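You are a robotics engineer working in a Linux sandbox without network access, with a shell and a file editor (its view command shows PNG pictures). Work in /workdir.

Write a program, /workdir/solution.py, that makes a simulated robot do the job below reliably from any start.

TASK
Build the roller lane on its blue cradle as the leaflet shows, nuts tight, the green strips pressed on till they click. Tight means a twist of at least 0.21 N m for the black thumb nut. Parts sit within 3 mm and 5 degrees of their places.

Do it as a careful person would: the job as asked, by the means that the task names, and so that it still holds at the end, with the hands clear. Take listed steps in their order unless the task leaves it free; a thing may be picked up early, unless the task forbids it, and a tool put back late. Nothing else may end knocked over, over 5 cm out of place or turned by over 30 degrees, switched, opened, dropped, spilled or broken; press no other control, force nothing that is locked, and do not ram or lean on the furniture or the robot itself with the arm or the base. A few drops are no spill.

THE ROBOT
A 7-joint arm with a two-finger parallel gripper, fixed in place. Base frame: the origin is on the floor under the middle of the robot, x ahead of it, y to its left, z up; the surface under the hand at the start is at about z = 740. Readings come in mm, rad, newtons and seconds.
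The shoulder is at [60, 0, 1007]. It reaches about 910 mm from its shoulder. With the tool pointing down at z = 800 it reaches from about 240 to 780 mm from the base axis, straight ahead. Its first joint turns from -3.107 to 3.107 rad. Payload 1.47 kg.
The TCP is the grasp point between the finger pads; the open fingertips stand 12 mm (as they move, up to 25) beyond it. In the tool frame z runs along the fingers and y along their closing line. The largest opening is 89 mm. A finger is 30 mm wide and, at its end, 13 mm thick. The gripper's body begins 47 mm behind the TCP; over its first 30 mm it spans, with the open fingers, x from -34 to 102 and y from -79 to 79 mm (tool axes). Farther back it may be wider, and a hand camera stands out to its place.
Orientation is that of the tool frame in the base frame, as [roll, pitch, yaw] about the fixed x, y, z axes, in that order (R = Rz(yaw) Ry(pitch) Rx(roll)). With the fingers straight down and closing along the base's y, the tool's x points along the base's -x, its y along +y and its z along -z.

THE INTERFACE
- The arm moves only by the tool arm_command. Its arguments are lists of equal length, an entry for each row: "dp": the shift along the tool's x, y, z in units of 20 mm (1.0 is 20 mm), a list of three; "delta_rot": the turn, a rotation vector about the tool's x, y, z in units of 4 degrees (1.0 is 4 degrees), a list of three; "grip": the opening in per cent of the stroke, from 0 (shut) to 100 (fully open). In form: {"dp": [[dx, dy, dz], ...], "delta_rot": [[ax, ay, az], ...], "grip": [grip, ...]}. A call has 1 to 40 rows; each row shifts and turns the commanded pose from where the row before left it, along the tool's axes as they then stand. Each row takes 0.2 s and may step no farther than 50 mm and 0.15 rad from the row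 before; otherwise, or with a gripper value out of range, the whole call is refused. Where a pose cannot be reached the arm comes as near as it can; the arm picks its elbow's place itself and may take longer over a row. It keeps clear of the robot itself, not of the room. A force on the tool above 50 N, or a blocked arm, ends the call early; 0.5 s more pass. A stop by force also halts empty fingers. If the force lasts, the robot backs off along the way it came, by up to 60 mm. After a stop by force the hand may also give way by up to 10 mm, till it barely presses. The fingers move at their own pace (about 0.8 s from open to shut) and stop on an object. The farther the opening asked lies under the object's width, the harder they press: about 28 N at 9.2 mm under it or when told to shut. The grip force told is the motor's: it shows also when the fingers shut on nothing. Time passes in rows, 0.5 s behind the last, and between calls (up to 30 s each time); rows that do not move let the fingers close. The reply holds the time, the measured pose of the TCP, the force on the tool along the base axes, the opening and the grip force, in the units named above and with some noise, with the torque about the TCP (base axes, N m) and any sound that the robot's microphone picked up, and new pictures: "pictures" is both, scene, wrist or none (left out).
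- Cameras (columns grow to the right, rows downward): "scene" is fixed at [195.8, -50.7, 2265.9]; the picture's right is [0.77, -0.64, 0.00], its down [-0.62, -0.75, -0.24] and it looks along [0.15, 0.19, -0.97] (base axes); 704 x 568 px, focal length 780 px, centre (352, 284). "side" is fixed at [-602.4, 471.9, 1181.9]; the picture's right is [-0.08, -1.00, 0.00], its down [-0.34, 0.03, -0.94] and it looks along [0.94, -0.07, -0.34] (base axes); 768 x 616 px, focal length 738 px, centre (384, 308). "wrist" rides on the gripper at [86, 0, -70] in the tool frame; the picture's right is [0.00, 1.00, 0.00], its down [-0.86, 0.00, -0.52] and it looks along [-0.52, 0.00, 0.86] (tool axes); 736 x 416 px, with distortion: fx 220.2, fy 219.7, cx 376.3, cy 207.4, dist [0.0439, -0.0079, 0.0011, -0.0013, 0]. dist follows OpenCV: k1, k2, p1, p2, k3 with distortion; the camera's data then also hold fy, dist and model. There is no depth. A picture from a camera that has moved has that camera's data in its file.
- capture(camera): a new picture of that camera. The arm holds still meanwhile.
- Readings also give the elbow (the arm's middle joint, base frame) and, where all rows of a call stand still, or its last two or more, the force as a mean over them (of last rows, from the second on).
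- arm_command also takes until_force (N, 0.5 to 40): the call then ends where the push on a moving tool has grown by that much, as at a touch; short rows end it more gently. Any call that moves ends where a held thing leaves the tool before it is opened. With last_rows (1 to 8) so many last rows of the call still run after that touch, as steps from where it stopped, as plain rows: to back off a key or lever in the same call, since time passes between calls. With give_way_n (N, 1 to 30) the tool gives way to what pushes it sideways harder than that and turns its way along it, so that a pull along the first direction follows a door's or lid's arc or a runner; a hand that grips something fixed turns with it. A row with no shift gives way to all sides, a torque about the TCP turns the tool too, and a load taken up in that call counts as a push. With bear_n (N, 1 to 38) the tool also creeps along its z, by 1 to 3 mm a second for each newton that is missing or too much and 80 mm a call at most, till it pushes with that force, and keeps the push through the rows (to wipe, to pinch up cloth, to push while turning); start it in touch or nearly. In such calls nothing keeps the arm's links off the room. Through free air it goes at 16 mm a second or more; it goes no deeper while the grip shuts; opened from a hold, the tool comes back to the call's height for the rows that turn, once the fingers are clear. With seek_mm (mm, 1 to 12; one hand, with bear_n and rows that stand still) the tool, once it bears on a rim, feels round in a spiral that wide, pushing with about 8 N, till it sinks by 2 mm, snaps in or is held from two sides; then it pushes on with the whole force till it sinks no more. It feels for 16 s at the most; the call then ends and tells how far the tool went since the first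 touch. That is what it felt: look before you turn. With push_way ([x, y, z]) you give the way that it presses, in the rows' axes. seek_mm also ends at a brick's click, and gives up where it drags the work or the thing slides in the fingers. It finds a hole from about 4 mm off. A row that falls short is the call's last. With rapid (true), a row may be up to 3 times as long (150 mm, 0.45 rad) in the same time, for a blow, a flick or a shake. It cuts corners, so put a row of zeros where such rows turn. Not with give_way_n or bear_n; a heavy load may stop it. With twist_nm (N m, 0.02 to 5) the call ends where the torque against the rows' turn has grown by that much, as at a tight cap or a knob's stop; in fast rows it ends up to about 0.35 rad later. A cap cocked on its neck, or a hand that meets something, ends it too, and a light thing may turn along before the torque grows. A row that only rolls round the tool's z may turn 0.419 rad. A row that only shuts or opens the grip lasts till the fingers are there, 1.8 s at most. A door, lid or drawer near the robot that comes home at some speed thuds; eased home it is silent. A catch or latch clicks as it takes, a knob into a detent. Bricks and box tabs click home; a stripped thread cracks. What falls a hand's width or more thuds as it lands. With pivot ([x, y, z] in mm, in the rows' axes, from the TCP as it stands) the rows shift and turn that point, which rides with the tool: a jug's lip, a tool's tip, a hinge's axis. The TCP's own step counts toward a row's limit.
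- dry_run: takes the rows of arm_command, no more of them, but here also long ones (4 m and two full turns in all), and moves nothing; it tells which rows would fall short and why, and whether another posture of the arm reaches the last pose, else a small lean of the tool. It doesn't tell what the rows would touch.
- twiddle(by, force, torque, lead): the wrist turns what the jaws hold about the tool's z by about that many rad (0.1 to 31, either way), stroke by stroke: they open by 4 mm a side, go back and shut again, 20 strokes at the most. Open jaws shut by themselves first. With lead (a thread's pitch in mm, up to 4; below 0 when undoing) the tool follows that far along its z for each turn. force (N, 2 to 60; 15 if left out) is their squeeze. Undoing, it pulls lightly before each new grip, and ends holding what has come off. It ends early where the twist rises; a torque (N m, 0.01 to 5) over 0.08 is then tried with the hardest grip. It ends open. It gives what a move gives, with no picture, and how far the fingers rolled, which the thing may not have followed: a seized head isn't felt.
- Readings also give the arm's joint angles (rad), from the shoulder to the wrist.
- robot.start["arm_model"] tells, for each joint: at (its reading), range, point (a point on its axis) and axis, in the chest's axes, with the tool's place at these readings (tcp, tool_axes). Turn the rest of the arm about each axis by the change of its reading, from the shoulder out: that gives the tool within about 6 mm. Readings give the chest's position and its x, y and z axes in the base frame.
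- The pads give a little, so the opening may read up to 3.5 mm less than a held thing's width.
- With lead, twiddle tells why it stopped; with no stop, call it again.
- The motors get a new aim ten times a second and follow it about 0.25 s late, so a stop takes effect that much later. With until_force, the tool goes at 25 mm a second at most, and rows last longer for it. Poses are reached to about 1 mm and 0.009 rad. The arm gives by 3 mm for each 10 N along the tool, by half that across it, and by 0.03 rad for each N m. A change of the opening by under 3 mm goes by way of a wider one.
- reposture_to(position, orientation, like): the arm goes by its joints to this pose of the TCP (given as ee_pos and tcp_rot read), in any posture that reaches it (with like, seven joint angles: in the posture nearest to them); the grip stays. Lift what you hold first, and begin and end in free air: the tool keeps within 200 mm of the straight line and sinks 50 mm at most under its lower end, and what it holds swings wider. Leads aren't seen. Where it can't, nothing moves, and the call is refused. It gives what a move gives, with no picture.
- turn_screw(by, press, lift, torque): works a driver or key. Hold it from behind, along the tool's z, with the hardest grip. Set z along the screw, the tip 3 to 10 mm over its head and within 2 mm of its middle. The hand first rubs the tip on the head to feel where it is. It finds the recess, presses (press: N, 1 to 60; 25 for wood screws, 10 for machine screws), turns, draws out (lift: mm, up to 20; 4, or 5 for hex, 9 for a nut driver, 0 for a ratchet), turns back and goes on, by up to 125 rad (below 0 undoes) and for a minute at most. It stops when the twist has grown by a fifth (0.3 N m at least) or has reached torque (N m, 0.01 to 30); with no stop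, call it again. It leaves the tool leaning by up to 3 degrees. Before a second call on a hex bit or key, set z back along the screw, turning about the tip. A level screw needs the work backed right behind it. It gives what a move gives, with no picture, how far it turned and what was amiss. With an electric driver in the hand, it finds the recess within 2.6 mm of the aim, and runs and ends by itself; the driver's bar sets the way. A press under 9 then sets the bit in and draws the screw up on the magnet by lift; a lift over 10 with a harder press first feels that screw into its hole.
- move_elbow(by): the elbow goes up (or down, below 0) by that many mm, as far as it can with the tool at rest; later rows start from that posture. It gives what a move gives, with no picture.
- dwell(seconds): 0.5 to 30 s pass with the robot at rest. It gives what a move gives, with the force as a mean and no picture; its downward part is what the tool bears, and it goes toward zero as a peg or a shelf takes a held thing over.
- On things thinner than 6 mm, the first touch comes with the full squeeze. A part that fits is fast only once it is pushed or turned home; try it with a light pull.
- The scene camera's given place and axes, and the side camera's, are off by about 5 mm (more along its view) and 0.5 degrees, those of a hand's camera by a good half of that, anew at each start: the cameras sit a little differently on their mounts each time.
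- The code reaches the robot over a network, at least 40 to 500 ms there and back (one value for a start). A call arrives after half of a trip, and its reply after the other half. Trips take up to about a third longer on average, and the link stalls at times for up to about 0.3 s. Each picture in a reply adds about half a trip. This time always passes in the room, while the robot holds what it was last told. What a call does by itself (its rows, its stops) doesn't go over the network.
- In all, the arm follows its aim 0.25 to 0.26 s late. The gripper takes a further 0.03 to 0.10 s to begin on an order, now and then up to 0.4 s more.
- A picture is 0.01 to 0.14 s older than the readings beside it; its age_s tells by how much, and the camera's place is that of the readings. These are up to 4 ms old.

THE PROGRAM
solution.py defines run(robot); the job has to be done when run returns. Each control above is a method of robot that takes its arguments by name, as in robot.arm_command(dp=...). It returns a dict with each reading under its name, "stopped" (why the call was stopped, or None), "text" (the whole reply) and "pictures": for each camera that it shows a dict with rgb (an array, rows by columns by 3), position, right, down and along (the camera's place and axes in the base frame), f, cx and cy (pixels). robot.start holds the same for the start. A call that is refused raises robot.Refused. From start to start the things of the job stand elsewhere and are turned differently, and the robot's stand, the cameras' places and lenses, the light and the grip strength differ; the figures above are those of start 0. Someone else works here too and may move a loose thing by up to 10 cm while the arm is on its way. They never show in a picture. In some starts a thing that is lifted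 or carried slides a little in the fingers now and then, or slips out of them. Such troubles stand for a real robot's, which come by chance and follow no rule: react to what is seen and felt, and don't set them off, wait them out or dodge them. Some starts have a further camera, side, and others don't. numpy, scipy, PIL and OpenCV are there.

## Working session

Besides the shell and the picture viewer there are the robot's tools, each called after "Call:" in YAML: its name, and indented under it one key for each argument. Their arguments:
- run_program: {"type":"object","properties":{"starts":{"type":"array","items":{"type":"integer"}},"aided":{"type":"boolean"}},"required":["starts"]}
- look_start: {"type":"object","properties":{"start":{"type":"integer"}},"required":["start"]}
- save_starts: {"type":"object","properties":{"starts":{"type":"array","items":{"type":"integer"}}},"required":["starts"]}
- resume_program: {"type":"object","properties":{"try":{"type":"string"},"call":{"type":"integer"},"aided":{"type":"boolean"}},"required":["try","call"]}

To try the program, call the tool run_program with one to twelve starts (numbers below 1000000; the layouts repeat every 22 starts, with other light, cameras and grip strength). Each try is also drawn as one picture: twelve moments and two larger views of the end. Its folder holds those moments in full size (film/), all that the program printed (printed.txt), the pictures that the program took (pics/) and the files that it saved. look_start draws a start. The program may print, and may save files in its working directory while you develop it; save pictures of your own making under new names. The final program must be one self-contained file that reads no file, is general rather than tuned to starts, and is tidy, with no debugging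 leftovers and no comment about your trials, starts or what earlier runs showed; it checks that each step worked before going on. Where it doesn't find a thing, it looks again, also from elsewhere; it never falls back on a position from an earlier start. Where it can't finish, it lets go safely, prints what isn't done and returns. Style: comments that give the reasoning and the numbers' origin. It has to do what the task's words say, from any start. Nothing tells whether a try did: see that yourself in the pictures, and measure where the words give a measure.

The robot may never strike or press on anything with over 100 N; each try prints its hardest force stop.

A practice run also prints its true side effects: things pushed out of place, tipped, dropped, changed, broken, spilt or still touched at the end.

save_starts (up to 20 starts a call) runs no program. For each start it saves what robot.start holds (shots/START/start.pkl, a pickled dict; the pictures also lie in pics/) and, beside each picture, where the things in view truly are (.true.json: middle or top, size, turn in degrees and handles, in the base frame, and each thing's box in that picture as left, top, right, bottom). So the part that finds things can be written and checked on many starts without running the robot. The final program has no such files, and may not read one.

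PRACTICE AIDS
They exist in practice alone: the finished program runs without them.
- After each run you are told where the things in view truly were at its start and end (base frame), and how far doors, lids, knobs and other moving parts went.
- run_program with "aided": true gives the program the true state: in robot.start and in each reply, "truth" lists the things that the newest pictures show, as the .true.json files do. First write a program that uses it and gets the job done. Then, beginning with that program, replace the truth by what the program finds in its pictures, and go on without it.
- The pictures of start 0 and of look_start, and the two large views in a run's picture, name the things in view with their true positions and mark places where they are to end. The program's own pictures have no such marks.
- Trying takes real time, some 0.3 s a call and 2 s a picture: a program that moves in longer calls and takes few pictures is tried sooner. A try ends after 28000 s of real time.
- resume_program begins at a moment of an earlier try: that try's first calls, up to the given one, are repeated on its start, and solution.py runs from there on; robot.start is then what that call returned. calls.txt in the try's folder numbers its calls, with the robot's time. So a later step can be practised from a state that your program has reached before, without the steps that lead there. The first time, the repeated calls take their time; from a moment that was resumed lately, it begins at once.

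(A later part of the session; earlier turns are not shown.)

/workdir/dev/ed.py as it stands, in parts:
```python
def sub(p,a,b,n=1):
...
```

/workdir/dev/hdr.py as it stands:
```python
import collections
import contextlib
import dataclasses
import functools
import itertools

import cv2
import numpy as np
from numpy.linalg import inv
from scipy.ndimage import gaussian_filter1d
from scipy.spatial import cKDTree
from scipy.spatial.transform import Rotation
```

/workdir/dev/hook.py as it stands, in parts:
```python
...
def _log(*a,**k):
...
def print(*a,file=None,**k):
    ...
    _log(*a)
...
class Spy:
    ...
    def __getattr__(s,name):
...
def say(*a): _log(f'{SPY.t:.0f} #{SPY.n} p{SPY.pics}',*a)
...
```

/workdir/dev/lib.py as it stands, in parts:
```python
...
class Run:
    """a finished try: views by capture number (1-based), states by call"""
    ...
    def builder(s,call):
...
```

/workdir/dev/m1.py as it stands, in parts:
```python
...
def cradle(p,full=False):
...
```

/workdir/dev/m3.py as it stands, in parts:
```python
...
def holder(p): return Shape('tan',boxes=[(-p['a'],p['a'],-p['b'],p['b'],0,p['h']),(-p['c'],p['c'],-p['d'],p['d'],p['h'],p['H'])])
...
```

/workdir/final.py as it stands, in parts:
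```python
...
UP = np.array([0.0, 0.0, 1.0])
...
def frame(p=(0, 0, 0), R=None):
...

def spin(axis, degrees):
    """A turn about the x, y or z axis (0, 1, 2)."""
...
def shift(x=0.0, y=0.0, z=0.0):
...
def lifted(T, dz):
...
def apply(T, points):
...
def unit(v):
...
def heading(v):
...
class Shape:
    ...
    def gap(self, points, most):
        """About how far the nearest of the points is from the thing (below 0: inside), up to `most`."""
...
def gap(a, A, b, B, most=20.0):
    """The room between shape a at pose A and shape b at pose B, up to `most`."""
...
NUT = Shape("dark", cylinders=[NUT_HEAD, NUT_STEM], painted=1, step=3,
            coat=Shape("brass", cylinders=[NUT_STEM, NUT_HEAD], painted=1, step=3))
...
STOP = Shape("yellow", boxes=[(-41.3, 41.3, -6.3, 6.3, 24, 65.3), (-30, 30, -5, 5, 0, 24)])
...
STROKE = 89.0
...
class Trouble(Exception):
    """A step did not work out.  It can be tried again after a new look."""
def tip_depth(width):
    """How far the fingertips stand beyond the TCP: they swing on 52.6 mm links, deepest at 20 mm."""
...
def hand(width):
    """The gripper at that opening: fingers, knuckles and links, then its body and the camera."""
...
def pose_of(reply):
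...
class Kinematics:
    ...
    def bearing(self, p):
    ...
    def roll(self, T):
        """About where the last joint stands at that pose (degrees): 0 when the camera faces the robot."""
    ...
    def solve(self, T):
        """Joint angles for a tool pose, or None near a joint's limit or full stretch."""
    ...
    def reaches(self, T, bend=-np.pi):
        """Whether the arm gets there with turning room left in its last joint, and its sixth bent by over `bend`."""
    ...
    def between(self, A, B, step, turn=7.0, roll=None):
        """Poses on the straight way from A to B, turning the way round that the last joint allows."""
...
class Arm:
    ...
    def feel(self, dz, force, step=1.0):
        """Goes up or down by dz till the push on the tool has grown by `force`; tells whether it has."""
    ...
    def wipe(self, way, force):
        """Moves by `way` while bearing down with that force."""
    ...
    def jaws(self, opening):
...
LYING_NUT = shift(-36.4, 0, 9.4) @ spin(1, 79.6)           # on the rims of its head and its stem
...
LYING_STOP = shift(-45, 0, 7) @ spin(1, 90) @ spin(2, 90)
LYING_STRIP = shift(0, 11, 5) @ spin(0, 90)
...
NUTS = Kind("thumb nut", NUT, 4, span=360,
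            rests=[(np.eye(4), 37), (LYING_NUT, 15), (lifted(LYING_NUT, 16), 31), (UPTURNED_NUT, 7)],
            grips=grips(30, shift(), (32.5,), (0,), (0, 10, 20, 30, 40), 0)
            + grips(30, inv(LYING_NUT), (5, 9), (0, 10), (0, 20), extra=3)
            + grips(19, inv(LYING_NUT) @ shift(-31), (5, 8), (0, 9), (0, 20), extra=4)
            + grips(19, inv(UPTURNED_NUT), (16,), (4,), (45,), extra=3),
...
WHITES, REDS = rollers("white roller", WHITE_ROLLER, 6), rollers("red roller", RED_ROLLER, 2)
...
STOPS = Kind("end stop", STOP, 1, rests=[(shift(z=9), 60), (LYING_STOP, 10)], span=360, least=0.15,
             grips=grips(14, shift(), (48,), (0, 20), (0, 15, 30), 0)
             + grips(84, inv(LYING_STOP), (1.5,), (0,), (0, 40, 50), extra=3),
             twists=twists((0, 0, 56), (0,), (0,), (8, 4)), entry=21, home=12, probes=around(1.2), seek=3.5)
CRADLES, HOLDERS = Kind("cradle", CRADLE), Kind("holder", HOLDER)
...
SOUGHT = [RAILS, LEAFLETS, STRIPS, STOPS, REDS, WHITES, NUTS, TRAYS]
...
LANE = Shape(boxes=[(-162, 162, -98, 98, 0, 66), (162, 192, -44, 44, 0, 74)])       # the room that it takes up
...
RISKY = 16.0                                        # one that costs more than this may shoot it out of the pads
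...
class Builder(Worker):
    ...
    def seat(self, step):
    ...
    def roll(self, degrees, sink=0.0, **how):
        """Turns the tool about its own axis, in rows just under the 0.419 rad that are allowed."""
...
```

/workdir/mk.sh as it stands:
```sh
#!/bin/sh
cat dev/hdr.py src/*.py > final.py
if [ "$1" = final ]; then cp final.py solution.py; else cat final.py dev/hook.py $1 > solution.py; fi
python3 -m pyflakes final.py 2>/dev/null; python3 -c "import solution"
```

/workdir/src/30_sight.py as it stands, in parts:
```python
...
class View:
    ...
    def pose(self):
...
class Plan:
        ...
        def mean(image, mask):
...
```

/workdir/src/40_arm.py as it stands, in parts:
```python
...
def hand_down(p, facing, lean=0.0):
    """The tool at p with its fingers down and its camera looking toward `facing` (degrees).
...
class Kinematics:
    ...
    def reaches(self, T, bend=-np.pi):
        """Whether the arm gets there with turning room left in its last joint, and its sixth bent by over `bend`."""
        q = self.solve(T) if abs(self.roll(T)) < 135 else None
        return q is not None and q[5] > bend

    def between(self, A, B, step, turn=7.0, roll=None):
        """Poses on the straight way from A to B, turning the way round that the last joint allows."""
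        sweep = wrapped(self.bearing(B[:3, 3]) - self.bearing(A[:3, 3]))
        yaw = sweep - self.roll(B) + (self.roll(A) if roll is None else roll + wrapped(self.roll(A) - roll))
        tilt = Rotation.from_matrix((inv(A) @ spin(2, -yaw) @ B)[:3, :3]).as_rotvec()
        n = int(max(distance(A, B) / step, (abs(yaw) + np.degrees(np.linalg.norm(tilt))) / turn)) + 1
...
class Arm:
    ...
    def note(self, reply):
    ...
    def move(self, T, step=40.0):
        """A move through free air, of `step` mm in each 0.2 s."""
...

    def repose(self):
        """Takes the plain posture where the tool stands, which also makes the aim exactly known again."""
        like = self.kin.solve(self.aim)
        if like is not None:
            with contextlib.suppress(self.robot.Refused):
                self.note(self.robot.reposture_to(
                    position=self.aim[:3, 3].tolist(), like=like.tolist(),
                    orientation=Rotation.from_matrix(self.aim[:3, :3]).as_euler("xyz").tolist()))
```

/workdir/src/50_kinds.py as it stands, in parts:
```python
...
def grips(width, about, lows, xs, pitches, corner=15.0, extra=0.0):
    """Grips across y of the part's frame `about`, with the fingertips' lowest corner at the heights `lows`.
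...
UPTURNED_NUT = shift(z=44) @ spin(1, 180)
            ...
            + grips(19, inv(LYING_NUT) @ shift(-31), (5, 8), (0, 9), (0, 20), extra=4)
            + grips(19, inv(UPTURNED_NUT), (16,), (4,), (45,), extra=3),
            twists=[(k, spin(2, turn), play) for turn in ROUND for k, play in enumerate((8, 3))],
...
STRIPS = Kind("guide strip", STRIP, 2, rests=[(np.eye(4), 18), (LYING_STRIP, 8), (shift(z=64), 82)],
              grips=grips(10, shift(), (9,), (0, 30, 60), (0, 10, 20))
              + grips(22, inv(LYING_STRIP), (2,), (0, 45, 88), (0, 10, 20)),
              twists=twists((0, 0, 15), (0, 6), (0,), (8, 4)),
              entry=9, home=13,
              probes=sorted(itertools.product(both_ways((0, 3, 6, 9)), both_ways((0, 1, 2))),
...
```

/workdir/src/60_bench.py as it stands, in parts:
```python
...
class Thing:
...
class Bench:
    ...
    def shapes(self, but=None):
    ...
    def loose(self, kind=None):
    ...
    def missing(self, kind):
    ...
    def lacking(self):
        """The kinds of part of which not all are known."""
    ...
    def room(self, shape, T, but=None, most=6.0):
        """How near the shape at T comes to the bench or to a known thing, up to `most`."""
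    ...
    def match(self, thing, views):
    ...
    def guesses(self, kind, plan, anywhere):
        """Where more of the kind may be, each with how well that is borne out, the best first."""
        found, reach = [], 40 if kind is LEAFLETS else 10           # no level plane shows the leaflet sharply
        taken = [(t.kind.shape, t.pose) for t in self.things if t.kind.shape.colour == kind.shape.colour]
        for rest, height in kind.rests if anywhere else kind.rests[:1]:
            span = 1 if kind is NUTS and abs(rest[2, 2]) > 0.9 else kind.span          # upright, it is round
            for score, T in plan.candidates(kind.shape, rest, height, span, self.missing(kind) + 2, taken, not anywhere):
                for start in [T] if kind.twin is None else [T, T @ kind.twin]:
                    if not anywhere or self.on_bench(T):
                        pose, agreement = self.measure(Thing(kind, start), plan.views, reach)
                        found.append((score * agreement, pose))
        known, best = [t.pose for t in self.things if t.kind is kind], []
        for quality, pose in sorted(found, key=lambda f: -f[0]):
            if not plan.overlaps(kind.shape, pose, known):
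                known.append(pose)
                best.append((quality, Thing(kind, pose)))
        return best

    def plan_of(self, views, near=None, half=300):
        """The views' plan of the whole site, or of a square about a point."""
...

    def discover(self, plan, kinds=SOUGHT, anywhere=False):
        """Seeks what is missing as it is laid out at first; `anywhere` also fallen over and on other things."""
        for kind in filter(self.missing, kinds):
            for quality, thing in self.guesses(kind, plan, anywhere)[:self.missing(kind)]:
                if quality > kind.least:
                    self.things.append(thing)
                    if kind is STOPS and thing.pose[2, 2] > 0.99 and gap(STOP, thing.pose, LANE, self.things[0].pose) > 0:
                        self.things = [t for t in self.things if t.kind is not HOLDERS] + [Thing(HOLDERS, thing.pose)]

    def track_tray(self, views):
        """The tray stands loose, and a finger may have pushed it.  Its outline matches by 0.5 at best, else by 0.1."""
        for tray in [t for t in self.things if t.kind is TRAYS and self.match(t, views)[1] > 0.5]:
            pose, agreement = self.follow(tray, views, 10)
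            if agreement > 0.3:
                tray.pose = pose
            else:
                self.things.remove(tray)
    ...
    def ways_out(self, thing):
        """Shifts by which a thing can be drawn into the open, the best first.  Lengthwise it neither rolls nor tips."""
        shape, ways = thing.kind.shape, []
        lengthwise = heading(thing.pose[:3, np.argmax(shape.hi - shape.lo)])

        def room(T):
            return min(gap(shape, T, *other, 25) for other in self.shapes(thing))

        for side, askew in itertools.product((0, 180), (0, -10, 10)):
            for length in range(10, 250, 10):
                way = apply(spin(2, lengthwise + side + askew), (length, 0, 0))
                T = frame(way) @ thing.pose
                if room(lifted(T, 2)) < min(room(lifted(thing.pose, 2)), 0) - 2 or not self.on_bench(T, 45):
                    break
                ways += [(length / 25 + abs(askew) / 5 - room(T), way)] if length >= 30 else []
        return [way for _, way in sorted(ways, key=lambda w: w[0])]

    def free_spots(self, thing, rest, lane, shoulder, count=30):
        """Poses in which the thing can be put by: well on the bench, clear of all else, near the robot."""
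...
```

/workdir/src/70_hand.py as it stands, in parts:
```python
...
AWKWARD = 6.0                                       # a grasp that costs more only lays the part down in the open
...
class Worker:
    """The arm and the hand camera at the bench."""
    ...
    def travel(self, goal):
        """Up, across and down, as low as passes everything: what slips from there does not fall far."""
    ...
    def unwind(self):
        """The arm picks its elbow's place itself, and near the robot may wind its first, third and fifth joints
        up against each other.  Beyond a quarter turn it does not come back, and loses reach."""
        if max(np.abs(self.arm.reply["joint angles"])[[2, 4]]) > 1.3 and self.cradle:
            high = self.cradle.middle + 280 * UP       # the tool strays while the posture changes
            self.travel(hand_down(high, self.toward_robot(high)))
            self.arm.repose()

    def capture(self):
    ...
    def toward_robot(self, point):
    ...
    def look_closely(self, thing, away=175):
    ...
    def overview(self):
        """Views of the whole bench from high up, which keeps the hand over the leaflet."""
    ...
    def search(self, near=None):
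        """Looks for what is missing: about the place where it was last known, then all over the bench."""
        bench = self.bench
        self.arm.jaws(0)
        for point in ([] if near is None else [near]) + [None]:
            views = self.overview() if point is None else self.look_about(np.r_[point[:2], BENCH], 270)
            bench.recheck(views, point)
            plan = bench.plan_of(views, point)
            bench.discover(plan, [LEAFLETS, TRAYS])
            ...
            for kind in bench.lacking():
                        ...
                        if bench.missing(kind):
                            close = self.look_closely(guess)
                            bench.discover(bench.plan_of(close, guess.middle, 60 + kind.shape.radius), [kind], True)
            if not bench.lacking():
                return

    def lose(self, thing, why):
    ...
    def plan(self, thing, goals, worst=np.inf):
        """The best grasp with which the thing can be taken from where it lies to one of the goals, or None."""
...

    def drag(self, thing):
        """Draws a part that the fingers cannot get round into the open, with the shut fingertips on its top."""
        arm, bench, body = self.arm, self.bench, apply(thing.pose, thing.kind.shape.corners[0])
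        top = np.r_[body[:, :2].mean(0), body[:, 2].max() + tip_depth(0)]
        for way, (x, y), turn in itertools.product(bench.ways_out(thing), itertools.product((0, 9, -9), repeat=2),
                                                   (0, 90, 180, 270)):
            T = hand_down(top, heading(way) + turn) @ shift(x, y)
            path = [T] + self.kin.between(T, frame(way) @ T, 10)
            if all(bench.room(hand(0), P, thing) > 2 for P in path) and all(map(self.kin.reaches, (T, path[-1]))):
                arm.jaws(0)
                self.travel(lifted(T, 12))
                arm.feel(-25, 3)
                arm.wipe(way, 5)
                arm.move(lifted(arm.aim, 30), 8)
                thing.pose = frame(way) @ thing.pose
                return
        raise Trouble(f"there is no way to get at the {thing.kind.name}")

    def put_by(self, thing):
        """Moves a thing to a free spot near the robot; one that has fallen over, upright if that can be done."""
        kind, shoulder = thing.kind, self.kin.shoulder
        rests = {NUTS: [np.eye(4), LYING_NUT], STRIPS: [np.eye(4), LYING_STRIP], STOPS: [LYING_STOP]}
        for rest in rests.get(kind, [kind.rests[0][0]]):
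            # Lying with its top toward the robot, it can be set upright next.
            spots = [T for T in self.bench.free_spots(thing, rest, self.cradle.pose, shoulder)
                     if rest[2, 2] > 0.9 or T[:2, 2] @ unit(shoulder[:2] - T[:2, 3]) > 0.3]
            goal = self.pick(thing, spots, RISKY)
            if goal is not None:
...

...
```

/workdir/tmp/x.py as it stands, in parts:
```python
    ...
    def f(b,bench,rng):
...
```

```bash
cd /workdir; export OMP_NUM_THREADS=1 OPENBLAS_NUM_THREADS=1; cat > dev/n40.py <<'EOF'
exec(open('dev/lib.py').read())
R=Run('025_start1'); print(sorted(glob.glob(R.d+'/state*')))
w=R.builder(int(sorted(glob.glob(R.d+'/state*'))[0].split('_')[-1][:-4])); k=w.kin
m=R.meta[44]; T=frame(m['p'],m['R']); print(T, k.solve(T), k.roll(T), k.bearing(T[:3,3]), heading(T[:3,2]))
# map: lean outward 50 at several radii / azimuths of lean
for r in (400,450,500,550,600,650,700):
    for az in (0,30,60,90,120,150,180):
        row=[]
        for side in (0,180):
            T=shift(60+r,0,790)@spin(2,az)@spin(1,-50)@spin(1,180)@spin(2,side)
            q=k.solve(T); row.append(None if q is None else (q[[3,4,5,6]].round(1).tolist(),k.reaches(T)))
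        print(r,az,row)
EOF
python3 dev/n40.py
```

```text
['runs/025_start1/state_108.pkl', 'runs/025_start1/state_66.pkl', 'runs/025_start1/state_80.pkl', 'runs/025_start1/state_94.pkl']
[[   0.32   -0.87    0.38  345.4 ]
 [  -0.56   -0.5    -0.66 -329.2 ]
 [   0.76   -0.     -0.64  811.  ]
 [   0.      0.      0.      1.  ]] [-0.65  0.38  0.    2.85  0.37 -0.95  0.04] 11.022802870892008 -49.0948918008594 -60.00607452766372
400 0 [None, ([2.9, -0.0, -1.2, -0.0], np.True_)]
400 30 [([2.7, 2.1, 0.6, 0.4], False), ([2.7, 2.1, 0.6, -2.7], np.True_)]
400 60 [([2.5, 1.4, 0.9, 0.5], np.True_), ([2.5, 1.4, 0.9, -2.6], np.True_)]
400 90 [([2.3, 0.9, 1.1, 0.5], np.True_), ([2.3, 0.9, 1.1, -2.6], np.True_)]
400 120 [([1.9, 0.6, 1.4, 0.4], np.True_), ([1.9, 0.6, 1.4, -2.7], np.True_)]
400 150 [([1.7, 0.3, 1.6, 0.2], np.True_), ([1.7, 0.3, 1.6, -2.9], False)]
400 180 [([1.6, -0.0, 1.7, -0.0], np.True_), None]
450 0 [None, ([2.8, -0.0, -1.0, -0.0], np.True_)]
450 30 [([2.6, 2.1, 0.6, 0.4], False), ([2.6, 2.1, 0.6, -2.7], np.True_)]
450 60 [([2.4, 1.4, 0.9, 0.6], np.True_), ([2.4, 1.4, 0.9, -2.5], np.True_)]
450 90 [([2.1, 0.9, 1.2, 0.6], np.True_), ([2.1, 0.9, 1.2, -2.6], np.True_)]
450 120 [([1.7, 0.6, 1.5, 0.5], np.True_), ([1.7, 0.6, 1.5, -2.7], np.True_)]
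450 150 [([1.4, 0.3, 1.7, 0.3], np.True_), ([1.4, 0.3, 1.7, -2.9], False)]
450 180 [([1.3, -0.0, 1.8, -0.0], np.True_), None]
500 0 [None, ([2.6, -0.0, -0.9, -0.0], np.True_)]
500 30 [([2.4, 2.1, 0.6, 0.5], False), ([2.4, 2.1, 0.6, -2.6], np.True_)]
500 60 [([2.2, 1.4, 0.9, 0.7], np.True_), ([2.2, 1.4, 0.9, -2.5], np.True_)]
500 90 [([1.9, 0.9, 1.2, 0.7], np.True_), ([1.9, 0.9, 1.2, -2.5], np.True_)]
500 120 [([1.5, 0.6, 1.6, 0.6], np.True_), ([1.5, 0.6, 1.6, -2.6], np.True_)]
500 150 [([1.0, 0.3, 1.9, 0.3], np.True_), ([1.0, 0.3, 1.9, -2.8], False)]
500 180 [([0.7, -0.0, 2.1, -0.0], np.True_), None]
550 0 [None, ([2.5, -0.0, -0.8, -0.0], np.True_)]
550 30 [([2.2, 2.0, 0.5, 0.6], False), ([2.2, 2.0, 0.5, -2.5], np.True_)]
550 60 [([2.1, 1.3, 0.9, 0.8], np.True_), ([2.1, 1.3, 0.9, -2.4], np.True_)]
550 90 [([1.7, 0.9, 1.2, 0.7], np.True_), ([1.7, 0.9, 1.2, -2.4], np.True_)]
550 120 [([1.1, 0.6, 1.7, 0.6], np.True_), ([1.1, 0.6, 1.7, -2.5], np.True_)]
550 150 [None, None]
550 180 [None, None]
600 0 [None, ([2.3, -0.0, -0.7, -0.0], np.True_)]
600 30 [([2.0, 2.0, 0.5, 0.7], False), ([2.0, 2.0, 0.5, -2.4], np.True_)]
600 60 [([1.9, 1.3, 0.9, 0.9], np.True_), ([1.9, 1.3, 0.9, -2.3], np.True_)]
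600 90 [([1.4, 0.9, 1.3, 0.8], np.True_), ([1.4, 0.9, 1.3, -2.3], np.True_)]
600 120 [None, None]
600 150 [None, None]
600 180 [None, None]
650 0 [None, ([2.1, -0.0, -0.6, 0.0], np.True_)]
650 30 [([1.9, 1.8, 0.5, 0.9], False), ([1.9, 1.8, 0.5, -2.3], np.True_)]
650 60 [([1.7, 1.2, 0.9, 1.0], np.True_), ([1.7, 1.2, 0.9, -2.2], np.True_)]
650 90 [([1.1, 0.9, 1.4, 1.0], np.True_), ([1.1, 0.9, 1.4, -2.2], np.True_)]
650 120 [None, None]
650 150 [None, None]
650 180 [None, None]
700 0 [None, ([1.9, -0.0, -0.4, 0.0], np.True_)]
700 30 [([1.7, 1.7, 0.4, 1.0], False), ([1.7, 1.7, 0.4, -2.1], np.True_)]
700 60 [([1.4, 1.2, 0.9, 1.1], np.True_), ([1.4, 1.2, 0.9, -2.0], np.True_)]
700 90 [None, None]
700 120 [None, None]
700 150 [None, None]
700 180 [None, None]
```

```bash
cd /workdir; for d in runs/023_start22{0,1,2,6} runs/020_start{2,17,18}; do echo $d; grep -h "left the\|slip\|lost" $d/moves.txt | cut -c1-130 | head -4; done; grep -h -B2 "left the\|slip\|lost" runs/023_start220/moves.txt | cut -c1-330 | head -9
```

```text
runs/023_start220
198.4 #108 arm_ n=12  p=[526.1, 417.7, 837.1] F=[1.9, 0.9, 1.2] M=[-0.07, 0.08, 0.02] w=0.3 q3=0.32 q7=-1.43 ['stopped in row 3: t
804.0 #395 arm_ n=14  p=[447.3, 348.7, 847.1] F=[-1.5, 2.2, -0.6] M=[-0.2, -0.1, 0.01] w=0.0 q3=0.08 q7=0.50 ['stopped in row 11: 
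1067.7 #545 arm_ n=11  p=[282.4, 376.8, 848.1] F=[1.1, 0.9, -0.9] M=[-0.02, 0.1, 0.02] w=0.1 q3=-0.09 q7=0.26 ['stopped in row 11:
runs/023_start221
812.8 #369 arm_ n=3  p=[594.1, -449.5, 817.9] F=[0.8, -0.4, 0.9] M=[0.0, 0.0, 0.03] w=0.0 q3=0.00 q7=-0.17 ['stopped in row 2: the
1311.3 #657 arm_ n=22  p=[522.6, 279.9, 847.4] F=[-0.1, -1.3, 1.1] M=[0.16, 0.08, -0.01] w=0.0 q3=-0.18 q7=0.63 ['stopped in row 1
runs/023_start222
runs/023_start226
853.3 #453 arm_ n=5  p=[275.0, 550.3, 833.2] F=[0.8, 1.2, 0.6] M=[-0.06, 0.03, 0.03] w=0.1 q3=-0.04 q7=0.43 ['stopped in row 1: th
910.9 #493 arm_ n=5  p=[270.8, 518.2, 833.2] F=[0.3, 0.8, 0.5] M=[-0.08, 0.1, 0.02] w=0.2 q3=-0.02 q7=0.43 ['stopped in row 3: the
runs/020_start2
1551.2 #780 arm_ n=18  p=[720.0, 155.6, 869.4] F=[-0.2, 0.1, 0.5] M=[0.03, -0.01, 0.0] w=0.0 q3=0.11 q7=-0.59 ['stopped in row 1: 
runs/020_start17
186.4 #83 arm_ n=12  p=[403.7, 336.5, 837.8] F=[1.5, 2.1, 0.6] M=[-0.07, 0.11, 0.0] w=0.0 q3=-0.22 q7=1.49 ['stopped in row 8: the
568.0 #299 arm_ n=8  p=[369.4, 141.3, 860.9] F=[0.3, -1.9, -0.1] M=[0.05, 0.06, -0.03] w=0.0 q3=0.38 q7=0.05 ['stopped in row 8: t
runs/020_start18
196.3 #106 arm_ n=5 {'until_force': 9} p=[540.5, 432.1, 790.8] F=[-0.5, 0.1, -2.7] M=[0.0, -0.01, 0.02] w=2.9 q3=0.29 q7=-1.43 
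197.4 #107 arm_ n=2  p=[539.7, 431.7, 836.2] F=[0.1, 0.5, -0.7] M=[0.0, -0.03, -0.02] w=0.3 q3=0.31 q7=-1.44 
198.4 #108 arm_ n=12  p=[526.1, 417.7, 837.1] F=[1.9, 0.9, 1.2] M=[-0.07, 0.08, 0.02] w=0.3 q3=0.32 q7=-1.43 ['stopped in row 3: the held thing left the tool; the commanded pose is now the measured one']
--
800.1 #393 arm_ n=5 {'until_force': 9} p=[655.3, 264.7, 816.7] F=[-0.8, -1.1, -1.0] M=[0.01, 0.01, -0.03] w=29.2 q3=-0.01 q7=0.16 
801.3 #394 arm_ n=2  p=[655.1, 264.6, 847.3] F=[0.3, 0.0, -0.7] M=[-0.03, 0.01, 0.02] w=29.2 q3=-0.01 q7=0.16 
804.0 #395 arm_ n=14  p=[447.3, 348.7, 847.1] F=[-1.5, 2.2, -0.6] M=[-0.2, -0.1, 0.01] w=0.0 q3=0.08 q7=0.50 ['stopped in row 11: the held thing left the tool; the commanded pose is now the measured one']
--
1064.0 #543 arm_ n=5 {'until_force': 9} p=[232.2, 584.5, 799.3] F=[0.0, 0.0, 0.5] M=[0.03, 0.01, 0.0] w=21.2 q3=-0.04 q7=0.48 
```

```bash
cd /workdir; export OMP_NUM_THREADS=1 OPENBLAS_NUM_THREADS=1; cp -r src bak/src_f; cat > tmp/e.py <<'EOF'
exec(open('dev/ed.py').read())
sub('src/40_arm.py','''        """Whether the arm gets there with turning room left in its last joint, and its sixth bent by over `bend`."""
        q = self.solve(T) if abs(self.roll(T)) < 135 else None
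        return q is not None and q[5] > bend
''','''        """Whether the arm gets there with turning room left in its last joint, and its sixth bent by over `bend`.

        To bend the wrist backward, the arm swings its elbow round, unless it is well stretched and goes straight."""
        q = self.solve(T) if abs(self.roll(T)) < 135 else None
        if q is None or q[5] <= bend:
            return False
        forward, sideways = np.sin(q[5]) * np.cos(q[4]), np.sin(q[5]) * np.sin(q[4])
        return forward > -0.1 or abs(sideways) < 0.15 and q[3] < 2.5
''')
sub('src/40_arm.py','''    def repose(self):
        """Takes the plain posture where the tool stands, which also makes the aim exactly known again."""
        like = self.kin.solve(self.aim)
        if like is not None:
            with contextlib.suppress(self.robot.Refused):
                self.note(self.robot.reposture_to(
                    position=self.aim[:3, 3].tolist(), like=like.tolist(),
                    orientation=Rotation.from_matrix(self.aim[:3, :3]).as_euler("xyz").tolist()))
''','''    def repose(self, T):
        """Takes the plain posture at T, which also makes the aim exactly known again."""
        like = self.kin.solve(T)
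        if like is not None:
            with contextlib.suppress(self.robot.Refused):
                self.note(self.robot.reposture_to(
                    position=T[:3, 3].tolist(), like=like.tolist(),
                    orientation=Rotation.from_matrix(T[:3, :3]).as_euler("xyz").tolist()))
                self.aim = T
''')
sub('src/70_hand.py','''            high = self.cradle.middle + 280 * UP       # the tool strays while the posture changes
            self.travel(hand_down(high, self.toward_robot(high)))
            self.arm.repose()
''','''            arm, middle = self.arm, self.cradle.middle
            high = hand_down(middle + 280 * UP, self.toward_robot(middle))      # the tool strays as the posture changes
            try:
                self.travel(high)
            except Trouble:                            # folded up against the robot, it can still go up and outward
                way = 150 * UP + 100 * unit((arm.pose[:3, 3] - self.kin.shoulder) * (1, 1, 0))
                arm.move(frame(way) @ arm.aim, 20)
            arm.repose(high)
''')
sub('src/70_hand.py','''        self.arm.repose()
        views = self.overview()''','''        self.arm.repose(self.arm.aim)
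        views = self.overview()''')
sub('src/70_hand.py','''        arm.repose()
        pose, agreement''','''        arm.repose(arm.aim)
        pose, agreement''')
sub('src/70_hand.py','''            # Lying with its top toward the robot, it can be set upright next.
            spots = [T for T in self.bench.free_spots(thing, rest, self.cradle.pose, shoulder)
                     if rest[2, 2] > 0.9 or T[:2, 2] @ unit(shoulder[:2] - T[:2, 3]) > 0.3]
''','''            # With its top to one side, a lying part is taken next by a hand that leans sideways, which suits the wrist.
            spots = [T for T in self.bench.free_spots(thing, rest, self.cradle.pose, shoulder)
                     if rest[2, 2] > 0.9 or kind is STRIPS or abs(T[:2, 2] @ unit(shoulder[:2] - T[:2, 3])) < 0.45]
''')
sub('src/50_kinds.py','''            + grips(19, inv(UPTURNED_NUT), (16,), (4,), (45,), extra=3),''','''            + grips(44, shift(z=22) @ spin(1, -90) @ spin(2, 90), (-3,), (0,), (0,), extra=6)
            + grips(19, inv(UPTURNED_NUT), (16,), (4,), (45,), extra=3),''')
sub('src/60_bench.py','''                        found.append((score * agreement, pose))
''','''                        # From above, a round shadow differs from an upright nut only in having no stem.
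                        if anywhere and span == 1 and match(NUT.coats[1], pose, plan.views, self.shapes())[0] < 0.1:
                            agreement /= 2
                        found.append((score * agreement, pose))
''')
EOF
python3 tmp/e.py; cat dev/ed.py; grep -n "stand_up\|LYING_STRIP" src/*.py | cut -c1-150
```

```text
def sub(p,a,b,n=1):
    p='/workdir/src/'+p if '/' not in p else p
    s=open(p).read(); assert s.count(a)>=1,(p,a)
    if n==1: assert s.count(a)==1,(p,a,s.count(a))
    open(p,'w').write(s.replace(a,b))
src/50_kinds.py:72:LYING_STRIP = shift(0, 11, 5) @ spin(0, 90)
src/50_kinds.py:91:STRIPS = Kind("guide strip", STRIP, 2, rests=[(np.eye(4), 18), (LYING_STRIP, 8), (shift(z=64), 82)],
src/50_kinds.py:93:              + grips(22, inv(LYING_STRIP), (2,), (0, 45, 88), (0, 10, 20)),
src/70_hand.py:369:        rests = {NUTS: [np.eye(4), LYING_NUT], STRIPS: [np.eye(4), LYING_STRIP], STOPS: [LYING_STOP]}
src/80_build.py:139:    def stand_up(self, strip):
src/80_build.py:148:        strip.pose = T @ (inv(LYING_STRIP) @ spin(2, 180) @ LYING_STRIP if np.argmax(seam_depths(T, views)) else np.eye(4))
src/80_build.py:170:            self.stand_up(thing)
```

```bash
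cd /workdir; export OMP_NUM_THREADS=1 OPENBLAS_NUM_THREADS=1; cat > dev/n41.py <<'EOF'
exec(open('dev/lib.py').read())
def rel(b,T):
    D=inv(b.site)@T; return f"{D[:3,3].round(0)} z{D[:3,2].round(1)}"
R=Run('023_start223'); calls=sorted(int(f.split('_')[-1][:-4]) for f in glob.glob(R.d+'/state*'))
for kind,rest,ci in ((STRIPS,LYING_STRIP,14),(NUTS,LYING_NUT,3),(STOPS,LYING_STOP,16)):
    w=R.builder(calls[ci]); b=w.bench; s=b.loose(kind)[0]; sh=w.kin.shoulder
    spots=b.free_spots(s,rest,w.cradle.pose,sh)
    seen=set()
    for T in spots:
        c=T[:2,2]@unit(sh[:2]-T[:2,3]); key=round(c*2.5)
        if (key,np.sign(np.cross(T[:3,2],sh-T[:3,3])[2])) in seen: continue
        seen.add((key,np.sign(np.cross(T[:3,2],sh-T[:3,3])[2]))); s.pose=T
        if kind is STRIPS: P=[w.cradle.pose @ shift(x, y, 64) @ spin(2, yaw) @ spin(0, 10) for x in (-100, 100) for y in (-30, 30) for yaw in (90, 270)]
        elif kind is NUTS: P=b.free_spots(s,np.eye(4),w.cradle.pose,sh)
        else: P=[w.seat(16)@spin(2,a) for a in (0,180)]
        t=time.time(); g=w.plan(s,P,RISKY)
        print(kind.name,f'cos {c:.2f}',rel(b,T),f'{time.time()-t:.0f}s',g and (round(g.cost,1),w.kin.solve(g.tool)[3:].round(1).tolist(),w.kin.solve(g.goal@g.grip)[3:].round(1).tolist(),round((g.goal@g.grip)[2,2],2)))
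EOF
python3 dev/n41.py 2>&1 | sed 's/np.float64//g'
```

```text
guide strip cos -0.87 [230.  50.   5.] z[0.9 0.5 0. ] 3s ((6.0), [1.8, -0.0, 0.7, -0.9], [1.4, -1.0, 1.8, 0.9], (-0.17))
guide strip cos 0.88 [250.  60.   5.] z[-0.9 -0.5  0. ] 3s ((6.2), [2.2, -0.0, 0.6, -1.2], [2.0, 0.6, 1.8, -1.3], (-0.18))
guide strip cos 0.63 [380. -69.   5.] z[ 0. -1.  0.] 3s ((5.8), [1.7, -0.0, 0.8, 0.6], [1.4, -1.0, 1.8, 0.9], (-0.17))
guide strip cos -0.60 [380. -91.   5.] z[0. 1. 0.] 3s ((5.9), [2.3, -0.0, 0.5, 0.8], [2.0, 0.6, 1.8, -1.3], (-0.18))
guide strip cos -0.25 [425.  61.   5.] z[ 0.9 -0.5  0. ] 3s ((5.7), [1.8, -0.0, 0.7, -0.3], [2.1, -0.7, 1.7, 1.3], (-0.17))
guide strip cos 0.28 [445.  50.   5.] z[-0.9  0.5  0. ] 2s ((5.7), [1.8, -0.0, 0.7, -0.3], [2.0, 0.6, 1.8, -1.3], (-0.18))
guide strip cos 0.21 [414.   5.   5.] z[ 0.5 -0.9  0. ] 3s ((5.6), [1.1, -0.0, 1.0, 0.2], [1.4, -1.0, 1.8, 0.9], (-0.17))
guide strip cos -0.18 [426. -15.   5.] z[-0.5  0.9  0. ] 3s ((5.6), [2.1, -0.0, 0.6, 0.2], [2.0, 0.6, 1.8, -1.3], (-0.18))
guide strip cos -0.56 [-414.  175.    5.] z[-1.  0.  0.] 2s ((7.6), [1.5, -0.0, 0.9, 0.7], [2.0, 0.6, 1.8, -1.3], (-0.18))
thumb nut cos -0.63 [345. -86.   9.] z[0.  1.  0.2] 0s ((3.5), [2.1, -0.0, 0.6, -0.8], [1.9, 1.2, 1.5, -2.7], (-0.18))
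thumb nut cos 0.71 [345. -14.   9.] z[-0.  -1.   0.2] 0s ((3.5), [2.3, 1.7, 0.7, -2.5], [1.5, -0.1, 1.4, -0.2], (-0.87))
thumb nut cos -0.15 [358. -87.   9.] z[-0.5  0.9  0.2] 0s ((3.8), [2.1, -0.0, 0.6, -1.3], [1.9, 1.2, 1.5, -2.7], (-0.18))
thumb nut cos 0.29 [322. -23.   9.] z[ 0.5 -0.9  0.2] 0s ((3.8), [2.0, 1.1, 1.0, -2.5], [1.5, -0.1, 1.4, -0.2], (-0.87))
thumb nut cos 0.35 [362. -83.   9.] z[-0.9  0.5  0.2] 0s ((3.7), [2.1, -1.1, 1.0, 2.5], [1.5, -0.1, 1.4, -0.2], (-0.87))
thumb nut cos -0.22 [298. -47.   9.] z[ 0.9 -0.5  0.2] 0s ((3.7), [2.2, -0.0, 0.6, 1.3], [1.9, 1.2, 1.5, -2.7], (-0.18))
thumb nut cos -0.96 [318. -83.   9.] z[0.9 0.5 0.2] 0s ((3.1), [2.1, -0.0, 0.6, 0.2], [1.9, 1.2, 1.5, -2.7], (-0.18))
thumb nut cos 0.97 [382. -47.   9.] z[-0.9 -0.5  0.2] 10s None
thumb nut cos -0.56 [208. 108.   9.] z[-0.5  0.9  0.2] 0s ((3.5), [1.8, -0.0, 0.8, -0.9], [1.9, 1.2, 1.5, -2.7], (-0.18))
thumb nut cos 0.07 [-66. 150.   9.] z[1.  0.  0.2] 0s ((3.9), [1.9, -0.0, 0.7, 1.6], [1.9, 1.2, 1.5, -2.7], (-0.18))
end stop cos -0.71 [280. -90.   7.] z[0. 1. 0.] 0s None
end stop cos 0.79 [280.   0.   7.] z[-0. -1.  0.] 0s ((7.7), [2.4, 1.7, 0.5, -2.5], [1.7, 0.6, 1.5, 0.5], (-0.65))
end stop cos -0.26 [297. -74.   7.] z[-0.5  0.9  0. ] 0s ((8.4), [1.8, -0.6, 1.2, 2.6], [1.7, 0.6, 1.5, 0.5], (-0.65))
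end stop cos 0.42 [252.   4.   7.] z[ 0.5 -0.9  0. ] 0s ((8.0), [2.2, 1.1, 0.8, -2.4], [1.7, 0.6, 1.5, 0.5], (-0.65))
end stop cos 0.27 [314. -63.   7.] z[-0.9  0.5  0. ] 0s ((8.0), [2.2, -1.0, 0.9, 2.4], [1.7, 0.6, 1.5, 0.5], (-0.65))
end stop cos -0.08 [236. -18.   7.] z[ 0.9 -0.5  0. ] 0s ((8.2), [1.9, 0.7, 1.1, -2.5], [1.7, 0.6, 1.5, 0.5], (-0.65))
end stop cos -0.93 [246. -63.   7.] z[0.9 0.5 0. ] 0s None
end stop cos 0.95 [324. -18.   7.] z[-0.9 -0.5  0. ] 0s None
end stop cos -0.60 [235. -45.   7.] z[ 1. -0.  0.] 0s ((8.6), [1.6, 0.4, 1.4, -2.7], [1.7, 0.6, 1.5, 0.5], (-0.65))
end stop cos 0.16 [309.  18.   7.] z[-0.9  0.5  0. ] 0s ((8.4), [1.9, -0.9, 1.0, 2.4], [1.7, 0.6, 1.5, 0.5], (-0.65))
```

```bash
cd /workdir; export OMP_NUM_THREADS=1 OPENBLAS_NUM_THREADS=1; cat > tmp/e.py <<'EOF'
exec(open('dev/ed.py').read())
sub('src/70_hand.py','''rest[2, 2] > 0.9 or kind is STRIPS or abs''','''rest[2, 2] > 0.9 or abs''')
a=open('src/70_hand.py').read(); i=a.index('    def drag(self, thing):'); j=a.index('    def put_by(self, thing):')
a=a[:i]+'''    def drag(self, thing):
        """Draws a part that the fingers cannot get round into the open, with the shut fingertips on its top."""
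        arm, bench, start = self.arm, self.bench, thing.pose
        body, ways = apply(start, thing.kind.shape.corners[0]), bench.ways_out(thing)
        top = np.r_[body[:, :2].mean(0), body[:, 2].max() + tip_depth(0)]

        def frees(way):
            thing.pose = frame(way) @ start
            grasp, thing.pose = self.plan(thing, [thing.pose], AWKWARD), start
            return grasp is not None

        for way in itertools.chain(filter(frees, ways), ways):
            for x, y, turn in itertools.product((0, 9, -9), (0, 9, -9), (0, 90, 180, 270)):
                T = hand_down(top, heading(way) + turn) @ shift(x, y)
                path = [T] + self.kin.between(T, frame(way) @ T, 10)
                if all(bench.room(hand(0), P, thing) > 2 for P in path) and all(map(self.kin.reaches, (T, path[-1]))):
                    arm.jaws(0)
                    self.travel(lifted(T, 12))
                    arm.feel(-25, 3)
                    arm.wipe(way, 5)
                    arm.move(lifted(arm.aim, 30), 8)
                    thing.pose = frame(way) @ start
                    return
        raise Trouble(f"there is no way to get at the {thing.kind.name}")

'''+a[j:]
open('src/70_hand.py','w').write(a)
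sub('src/60_bench.py','''if length >= 30 else []''','''if length % 30 == 0 else []''')
sub('src/60_bench.py','''    def discover(self, plan, kinds=SOUGHT, anywhere=False):
        """Seeks what is missing as it is laid out at first; `anywhere` also fallen over and on other things."""
        for kind in filter(self.missing, kinds):
            for quality, thing in self.guesses(kind, plan, anywhere)[:self.missing(kind)]:
                if quality > kind.least:
                    self.things.append(thing)
                    if kind is STOPS and thing.pose[2, 2] > 0.99 and gap(STOP, thing.pose, LANE, self.things[0].pose) > 0:
                        self.things = [t for t in self.things if t.kind is not HOLDERS] + [Thing(HOLDERS, thing.pose)]
''','''    def discover(self, plan, kinds=SOUGHT, anywhere=False):
        """Seeks what is missing as it is laid out at first; `anywhere` also fallen over and on other things.

        Returns the guesses that were too doubtful, each with its quality."""
        doubtful = []
        for kind in filter(self.missing, kinds):
            for quality, thing in self.guesses(kind, plan, anywhere)[:self.missing(kind)]:
                if quality <= kind.least:
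                    doubtful.append((quality, thing))
                    continue
                self.things.append(thing)
                # Away from the lane, the stop stands upright only in its holder.
                if kind is STOPS and thing.pose[2, 2] > 0.99 and gap(STOP, thing.pose, LANE, self.things[0].pose) > 0:
                    self.things = [t for t in self.things if t.kind is not HOLDERS] + [Thing(HOLDERS, thing.pose)]
        return doubtful
''')
sub('src/70_hand.py','''        bench = self.bench
        self.arm.jaws(0)
        for point in ([] if near is None''','''        bench, doubtful = self.bench, []
        self.arm.jaws(0)
        for point in ([] if near is None''')
sub('src/70_hand.py','''                            close = self.look_closely(guess)
                            bench.discover(bench.plan_of(close, guess.middle, 60 + kind.shape.radius), [kind], True)
            if not bench.lacking():
                return
''','''                            close = bench.plan_of(self.look_closely(guess), guess.middle, 60 + kind.shape.radius)
                            doubtful += bench.discover(close, [kind], anywhere=True)
            if not bench.lacking():
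                return
        # It is nowhere to be seen clearly, so it is likeliest where it is half hidden or in deep shade.
        for quality, thing in sorted(doubtful, key=lambda d: -d[0]):
            kind = thing.kind
            if quality > kind.least / 2 and bench.missing(kind) and bench.room(kind.shape, thing.pose) > -4:
                bench.things.append(thing)
''')
EOF
python3 tmp/e.py; cat > dev/chaos.py <<'EOF'


# ---- practice only: lets go of parts at random moments of a carry, to exercise the recovery
CHANCE={'rail':0.3,'thumb nut':0.3,'white roller':0.25,'red roller':0.25,'guide strip':0.35,'end stop':0.5}
CH=dict(left=None,rng=None,n=0,per=collections.Counter())
_carry=Worker.carry
def carry(self,goal,height):
    if CH['rng'] is None: CH['rng']=np.random.default_rng(int(abs(SPY.start['pictures']['wrist']['rgb'].astype(int).sum())))
    r=CH['rng']; u,k=r.random(),int(r.integers(0,20))
    CH['left']=k if u<CHANCE[self.held.kind.name] and CH['n']<6 and CH['per'][self.parts.index(None)]<1 else None
    try: return _carry(self,goal,height)
    finally: CH['left']=None
Worker.carry=carry
def _cmd(s,**kw):
    f=Spy.__getattr__(s,'arm_command'); k=CH['left']
    if k is None: return f(**kw)
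    n=len(kw['dp'])
    if k>=n: CH['left']-=n; return f(**kw)
    CH['left']=None; CH['n']+=1; CH['per'][B.parts.index(None)]+=1
    m=min(k+3,n); g=100*min((B.width+10)/STROKE,1)
    dp,dr=kw['dp'][:m]+[[0,0,0]]*3,kw['delta_rot'][:m]+[[0,0,0]]*3
    f(dp=dp,delta_rot=dr,grip=[0]*k+[g]*(m+3-k))
    r=dict(f(dp=[[0,0,0]],delta_rot=[[0,0,0]],grip=[0])); r['stopped']='chaos '+B.held.kind.name
    say('######## CHAOS',B.held.kind.name,rel(pose_of(r)@inv(B.grip)))
    return r
Spy.arm_command=_cmd
_print=print
def print(*a,file=None,**k):
    if file is None and 'chaos' in str(a[0]): _log(*a); builtins.print(f'{SPY.t:.0f}',a[0].split(':')[0],'DROP',flush=True)
    else: _print(*a,file=file,**k)
EOF
./mk.sh dev/chaos.py; python3 dev/n23.py 2>&1 | tail -4 | cut -c1-250
```

```text
    V=[R.view(k) for k in (188,189,190)]; s.pose=at_rest(s.pose if s.pose[2,1]>0 else s.pose@spin(2,180),LYING_STRIP); T=b.measure(s,V)[0]; print(rel(b,T),seam_depths(T,V))
       ~~~~~~^^^
  File "<string>", line 31, in view
IndexError: list index out of range
```

```bash
cd /workdir; export OMP_NUM_THREADS=1 OPENBLAS_NUM_THREADS=1; cat > dev/n42.py <<'EOF'
exec(open('dev/lib.py').read())
from unittest.mock import MagicMock
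R=Run('025_start1'); w=R.builder(66); b=w.bench
r=min(b.loose(WHITES),key=lambda t:np.linalg.norm((inv(b.site)@t.pose)[:3,3]-(-292.7,98.2,19.2)))
print([(x@b.site[:3,:3]).round().tolist() for x in b.ways_out(r)])
w.arm=MagicMock(); w.arm.aim=np.eye(4); w.travel=lambda T:None; t=time.time(); w.drag(r); print(w.arm.wipe.call_args[0][0]@b.site[:3,:3],time.time()-t)
EOF
python3 dev/n42.py
```

```text
[[-30.0, -0.0, -0.0], [-60.0, -1.0, -0.0], [-30.0, 5.0, -0.0], [-90.0, -1.0, -0.0], [-59.0, 10.0, -0.0], [-89.0, 15.0, -0.0], [-29.0, -5.0, -0.0]]
[-90.    -0.83  -0.16] 1.7943918704986572
```

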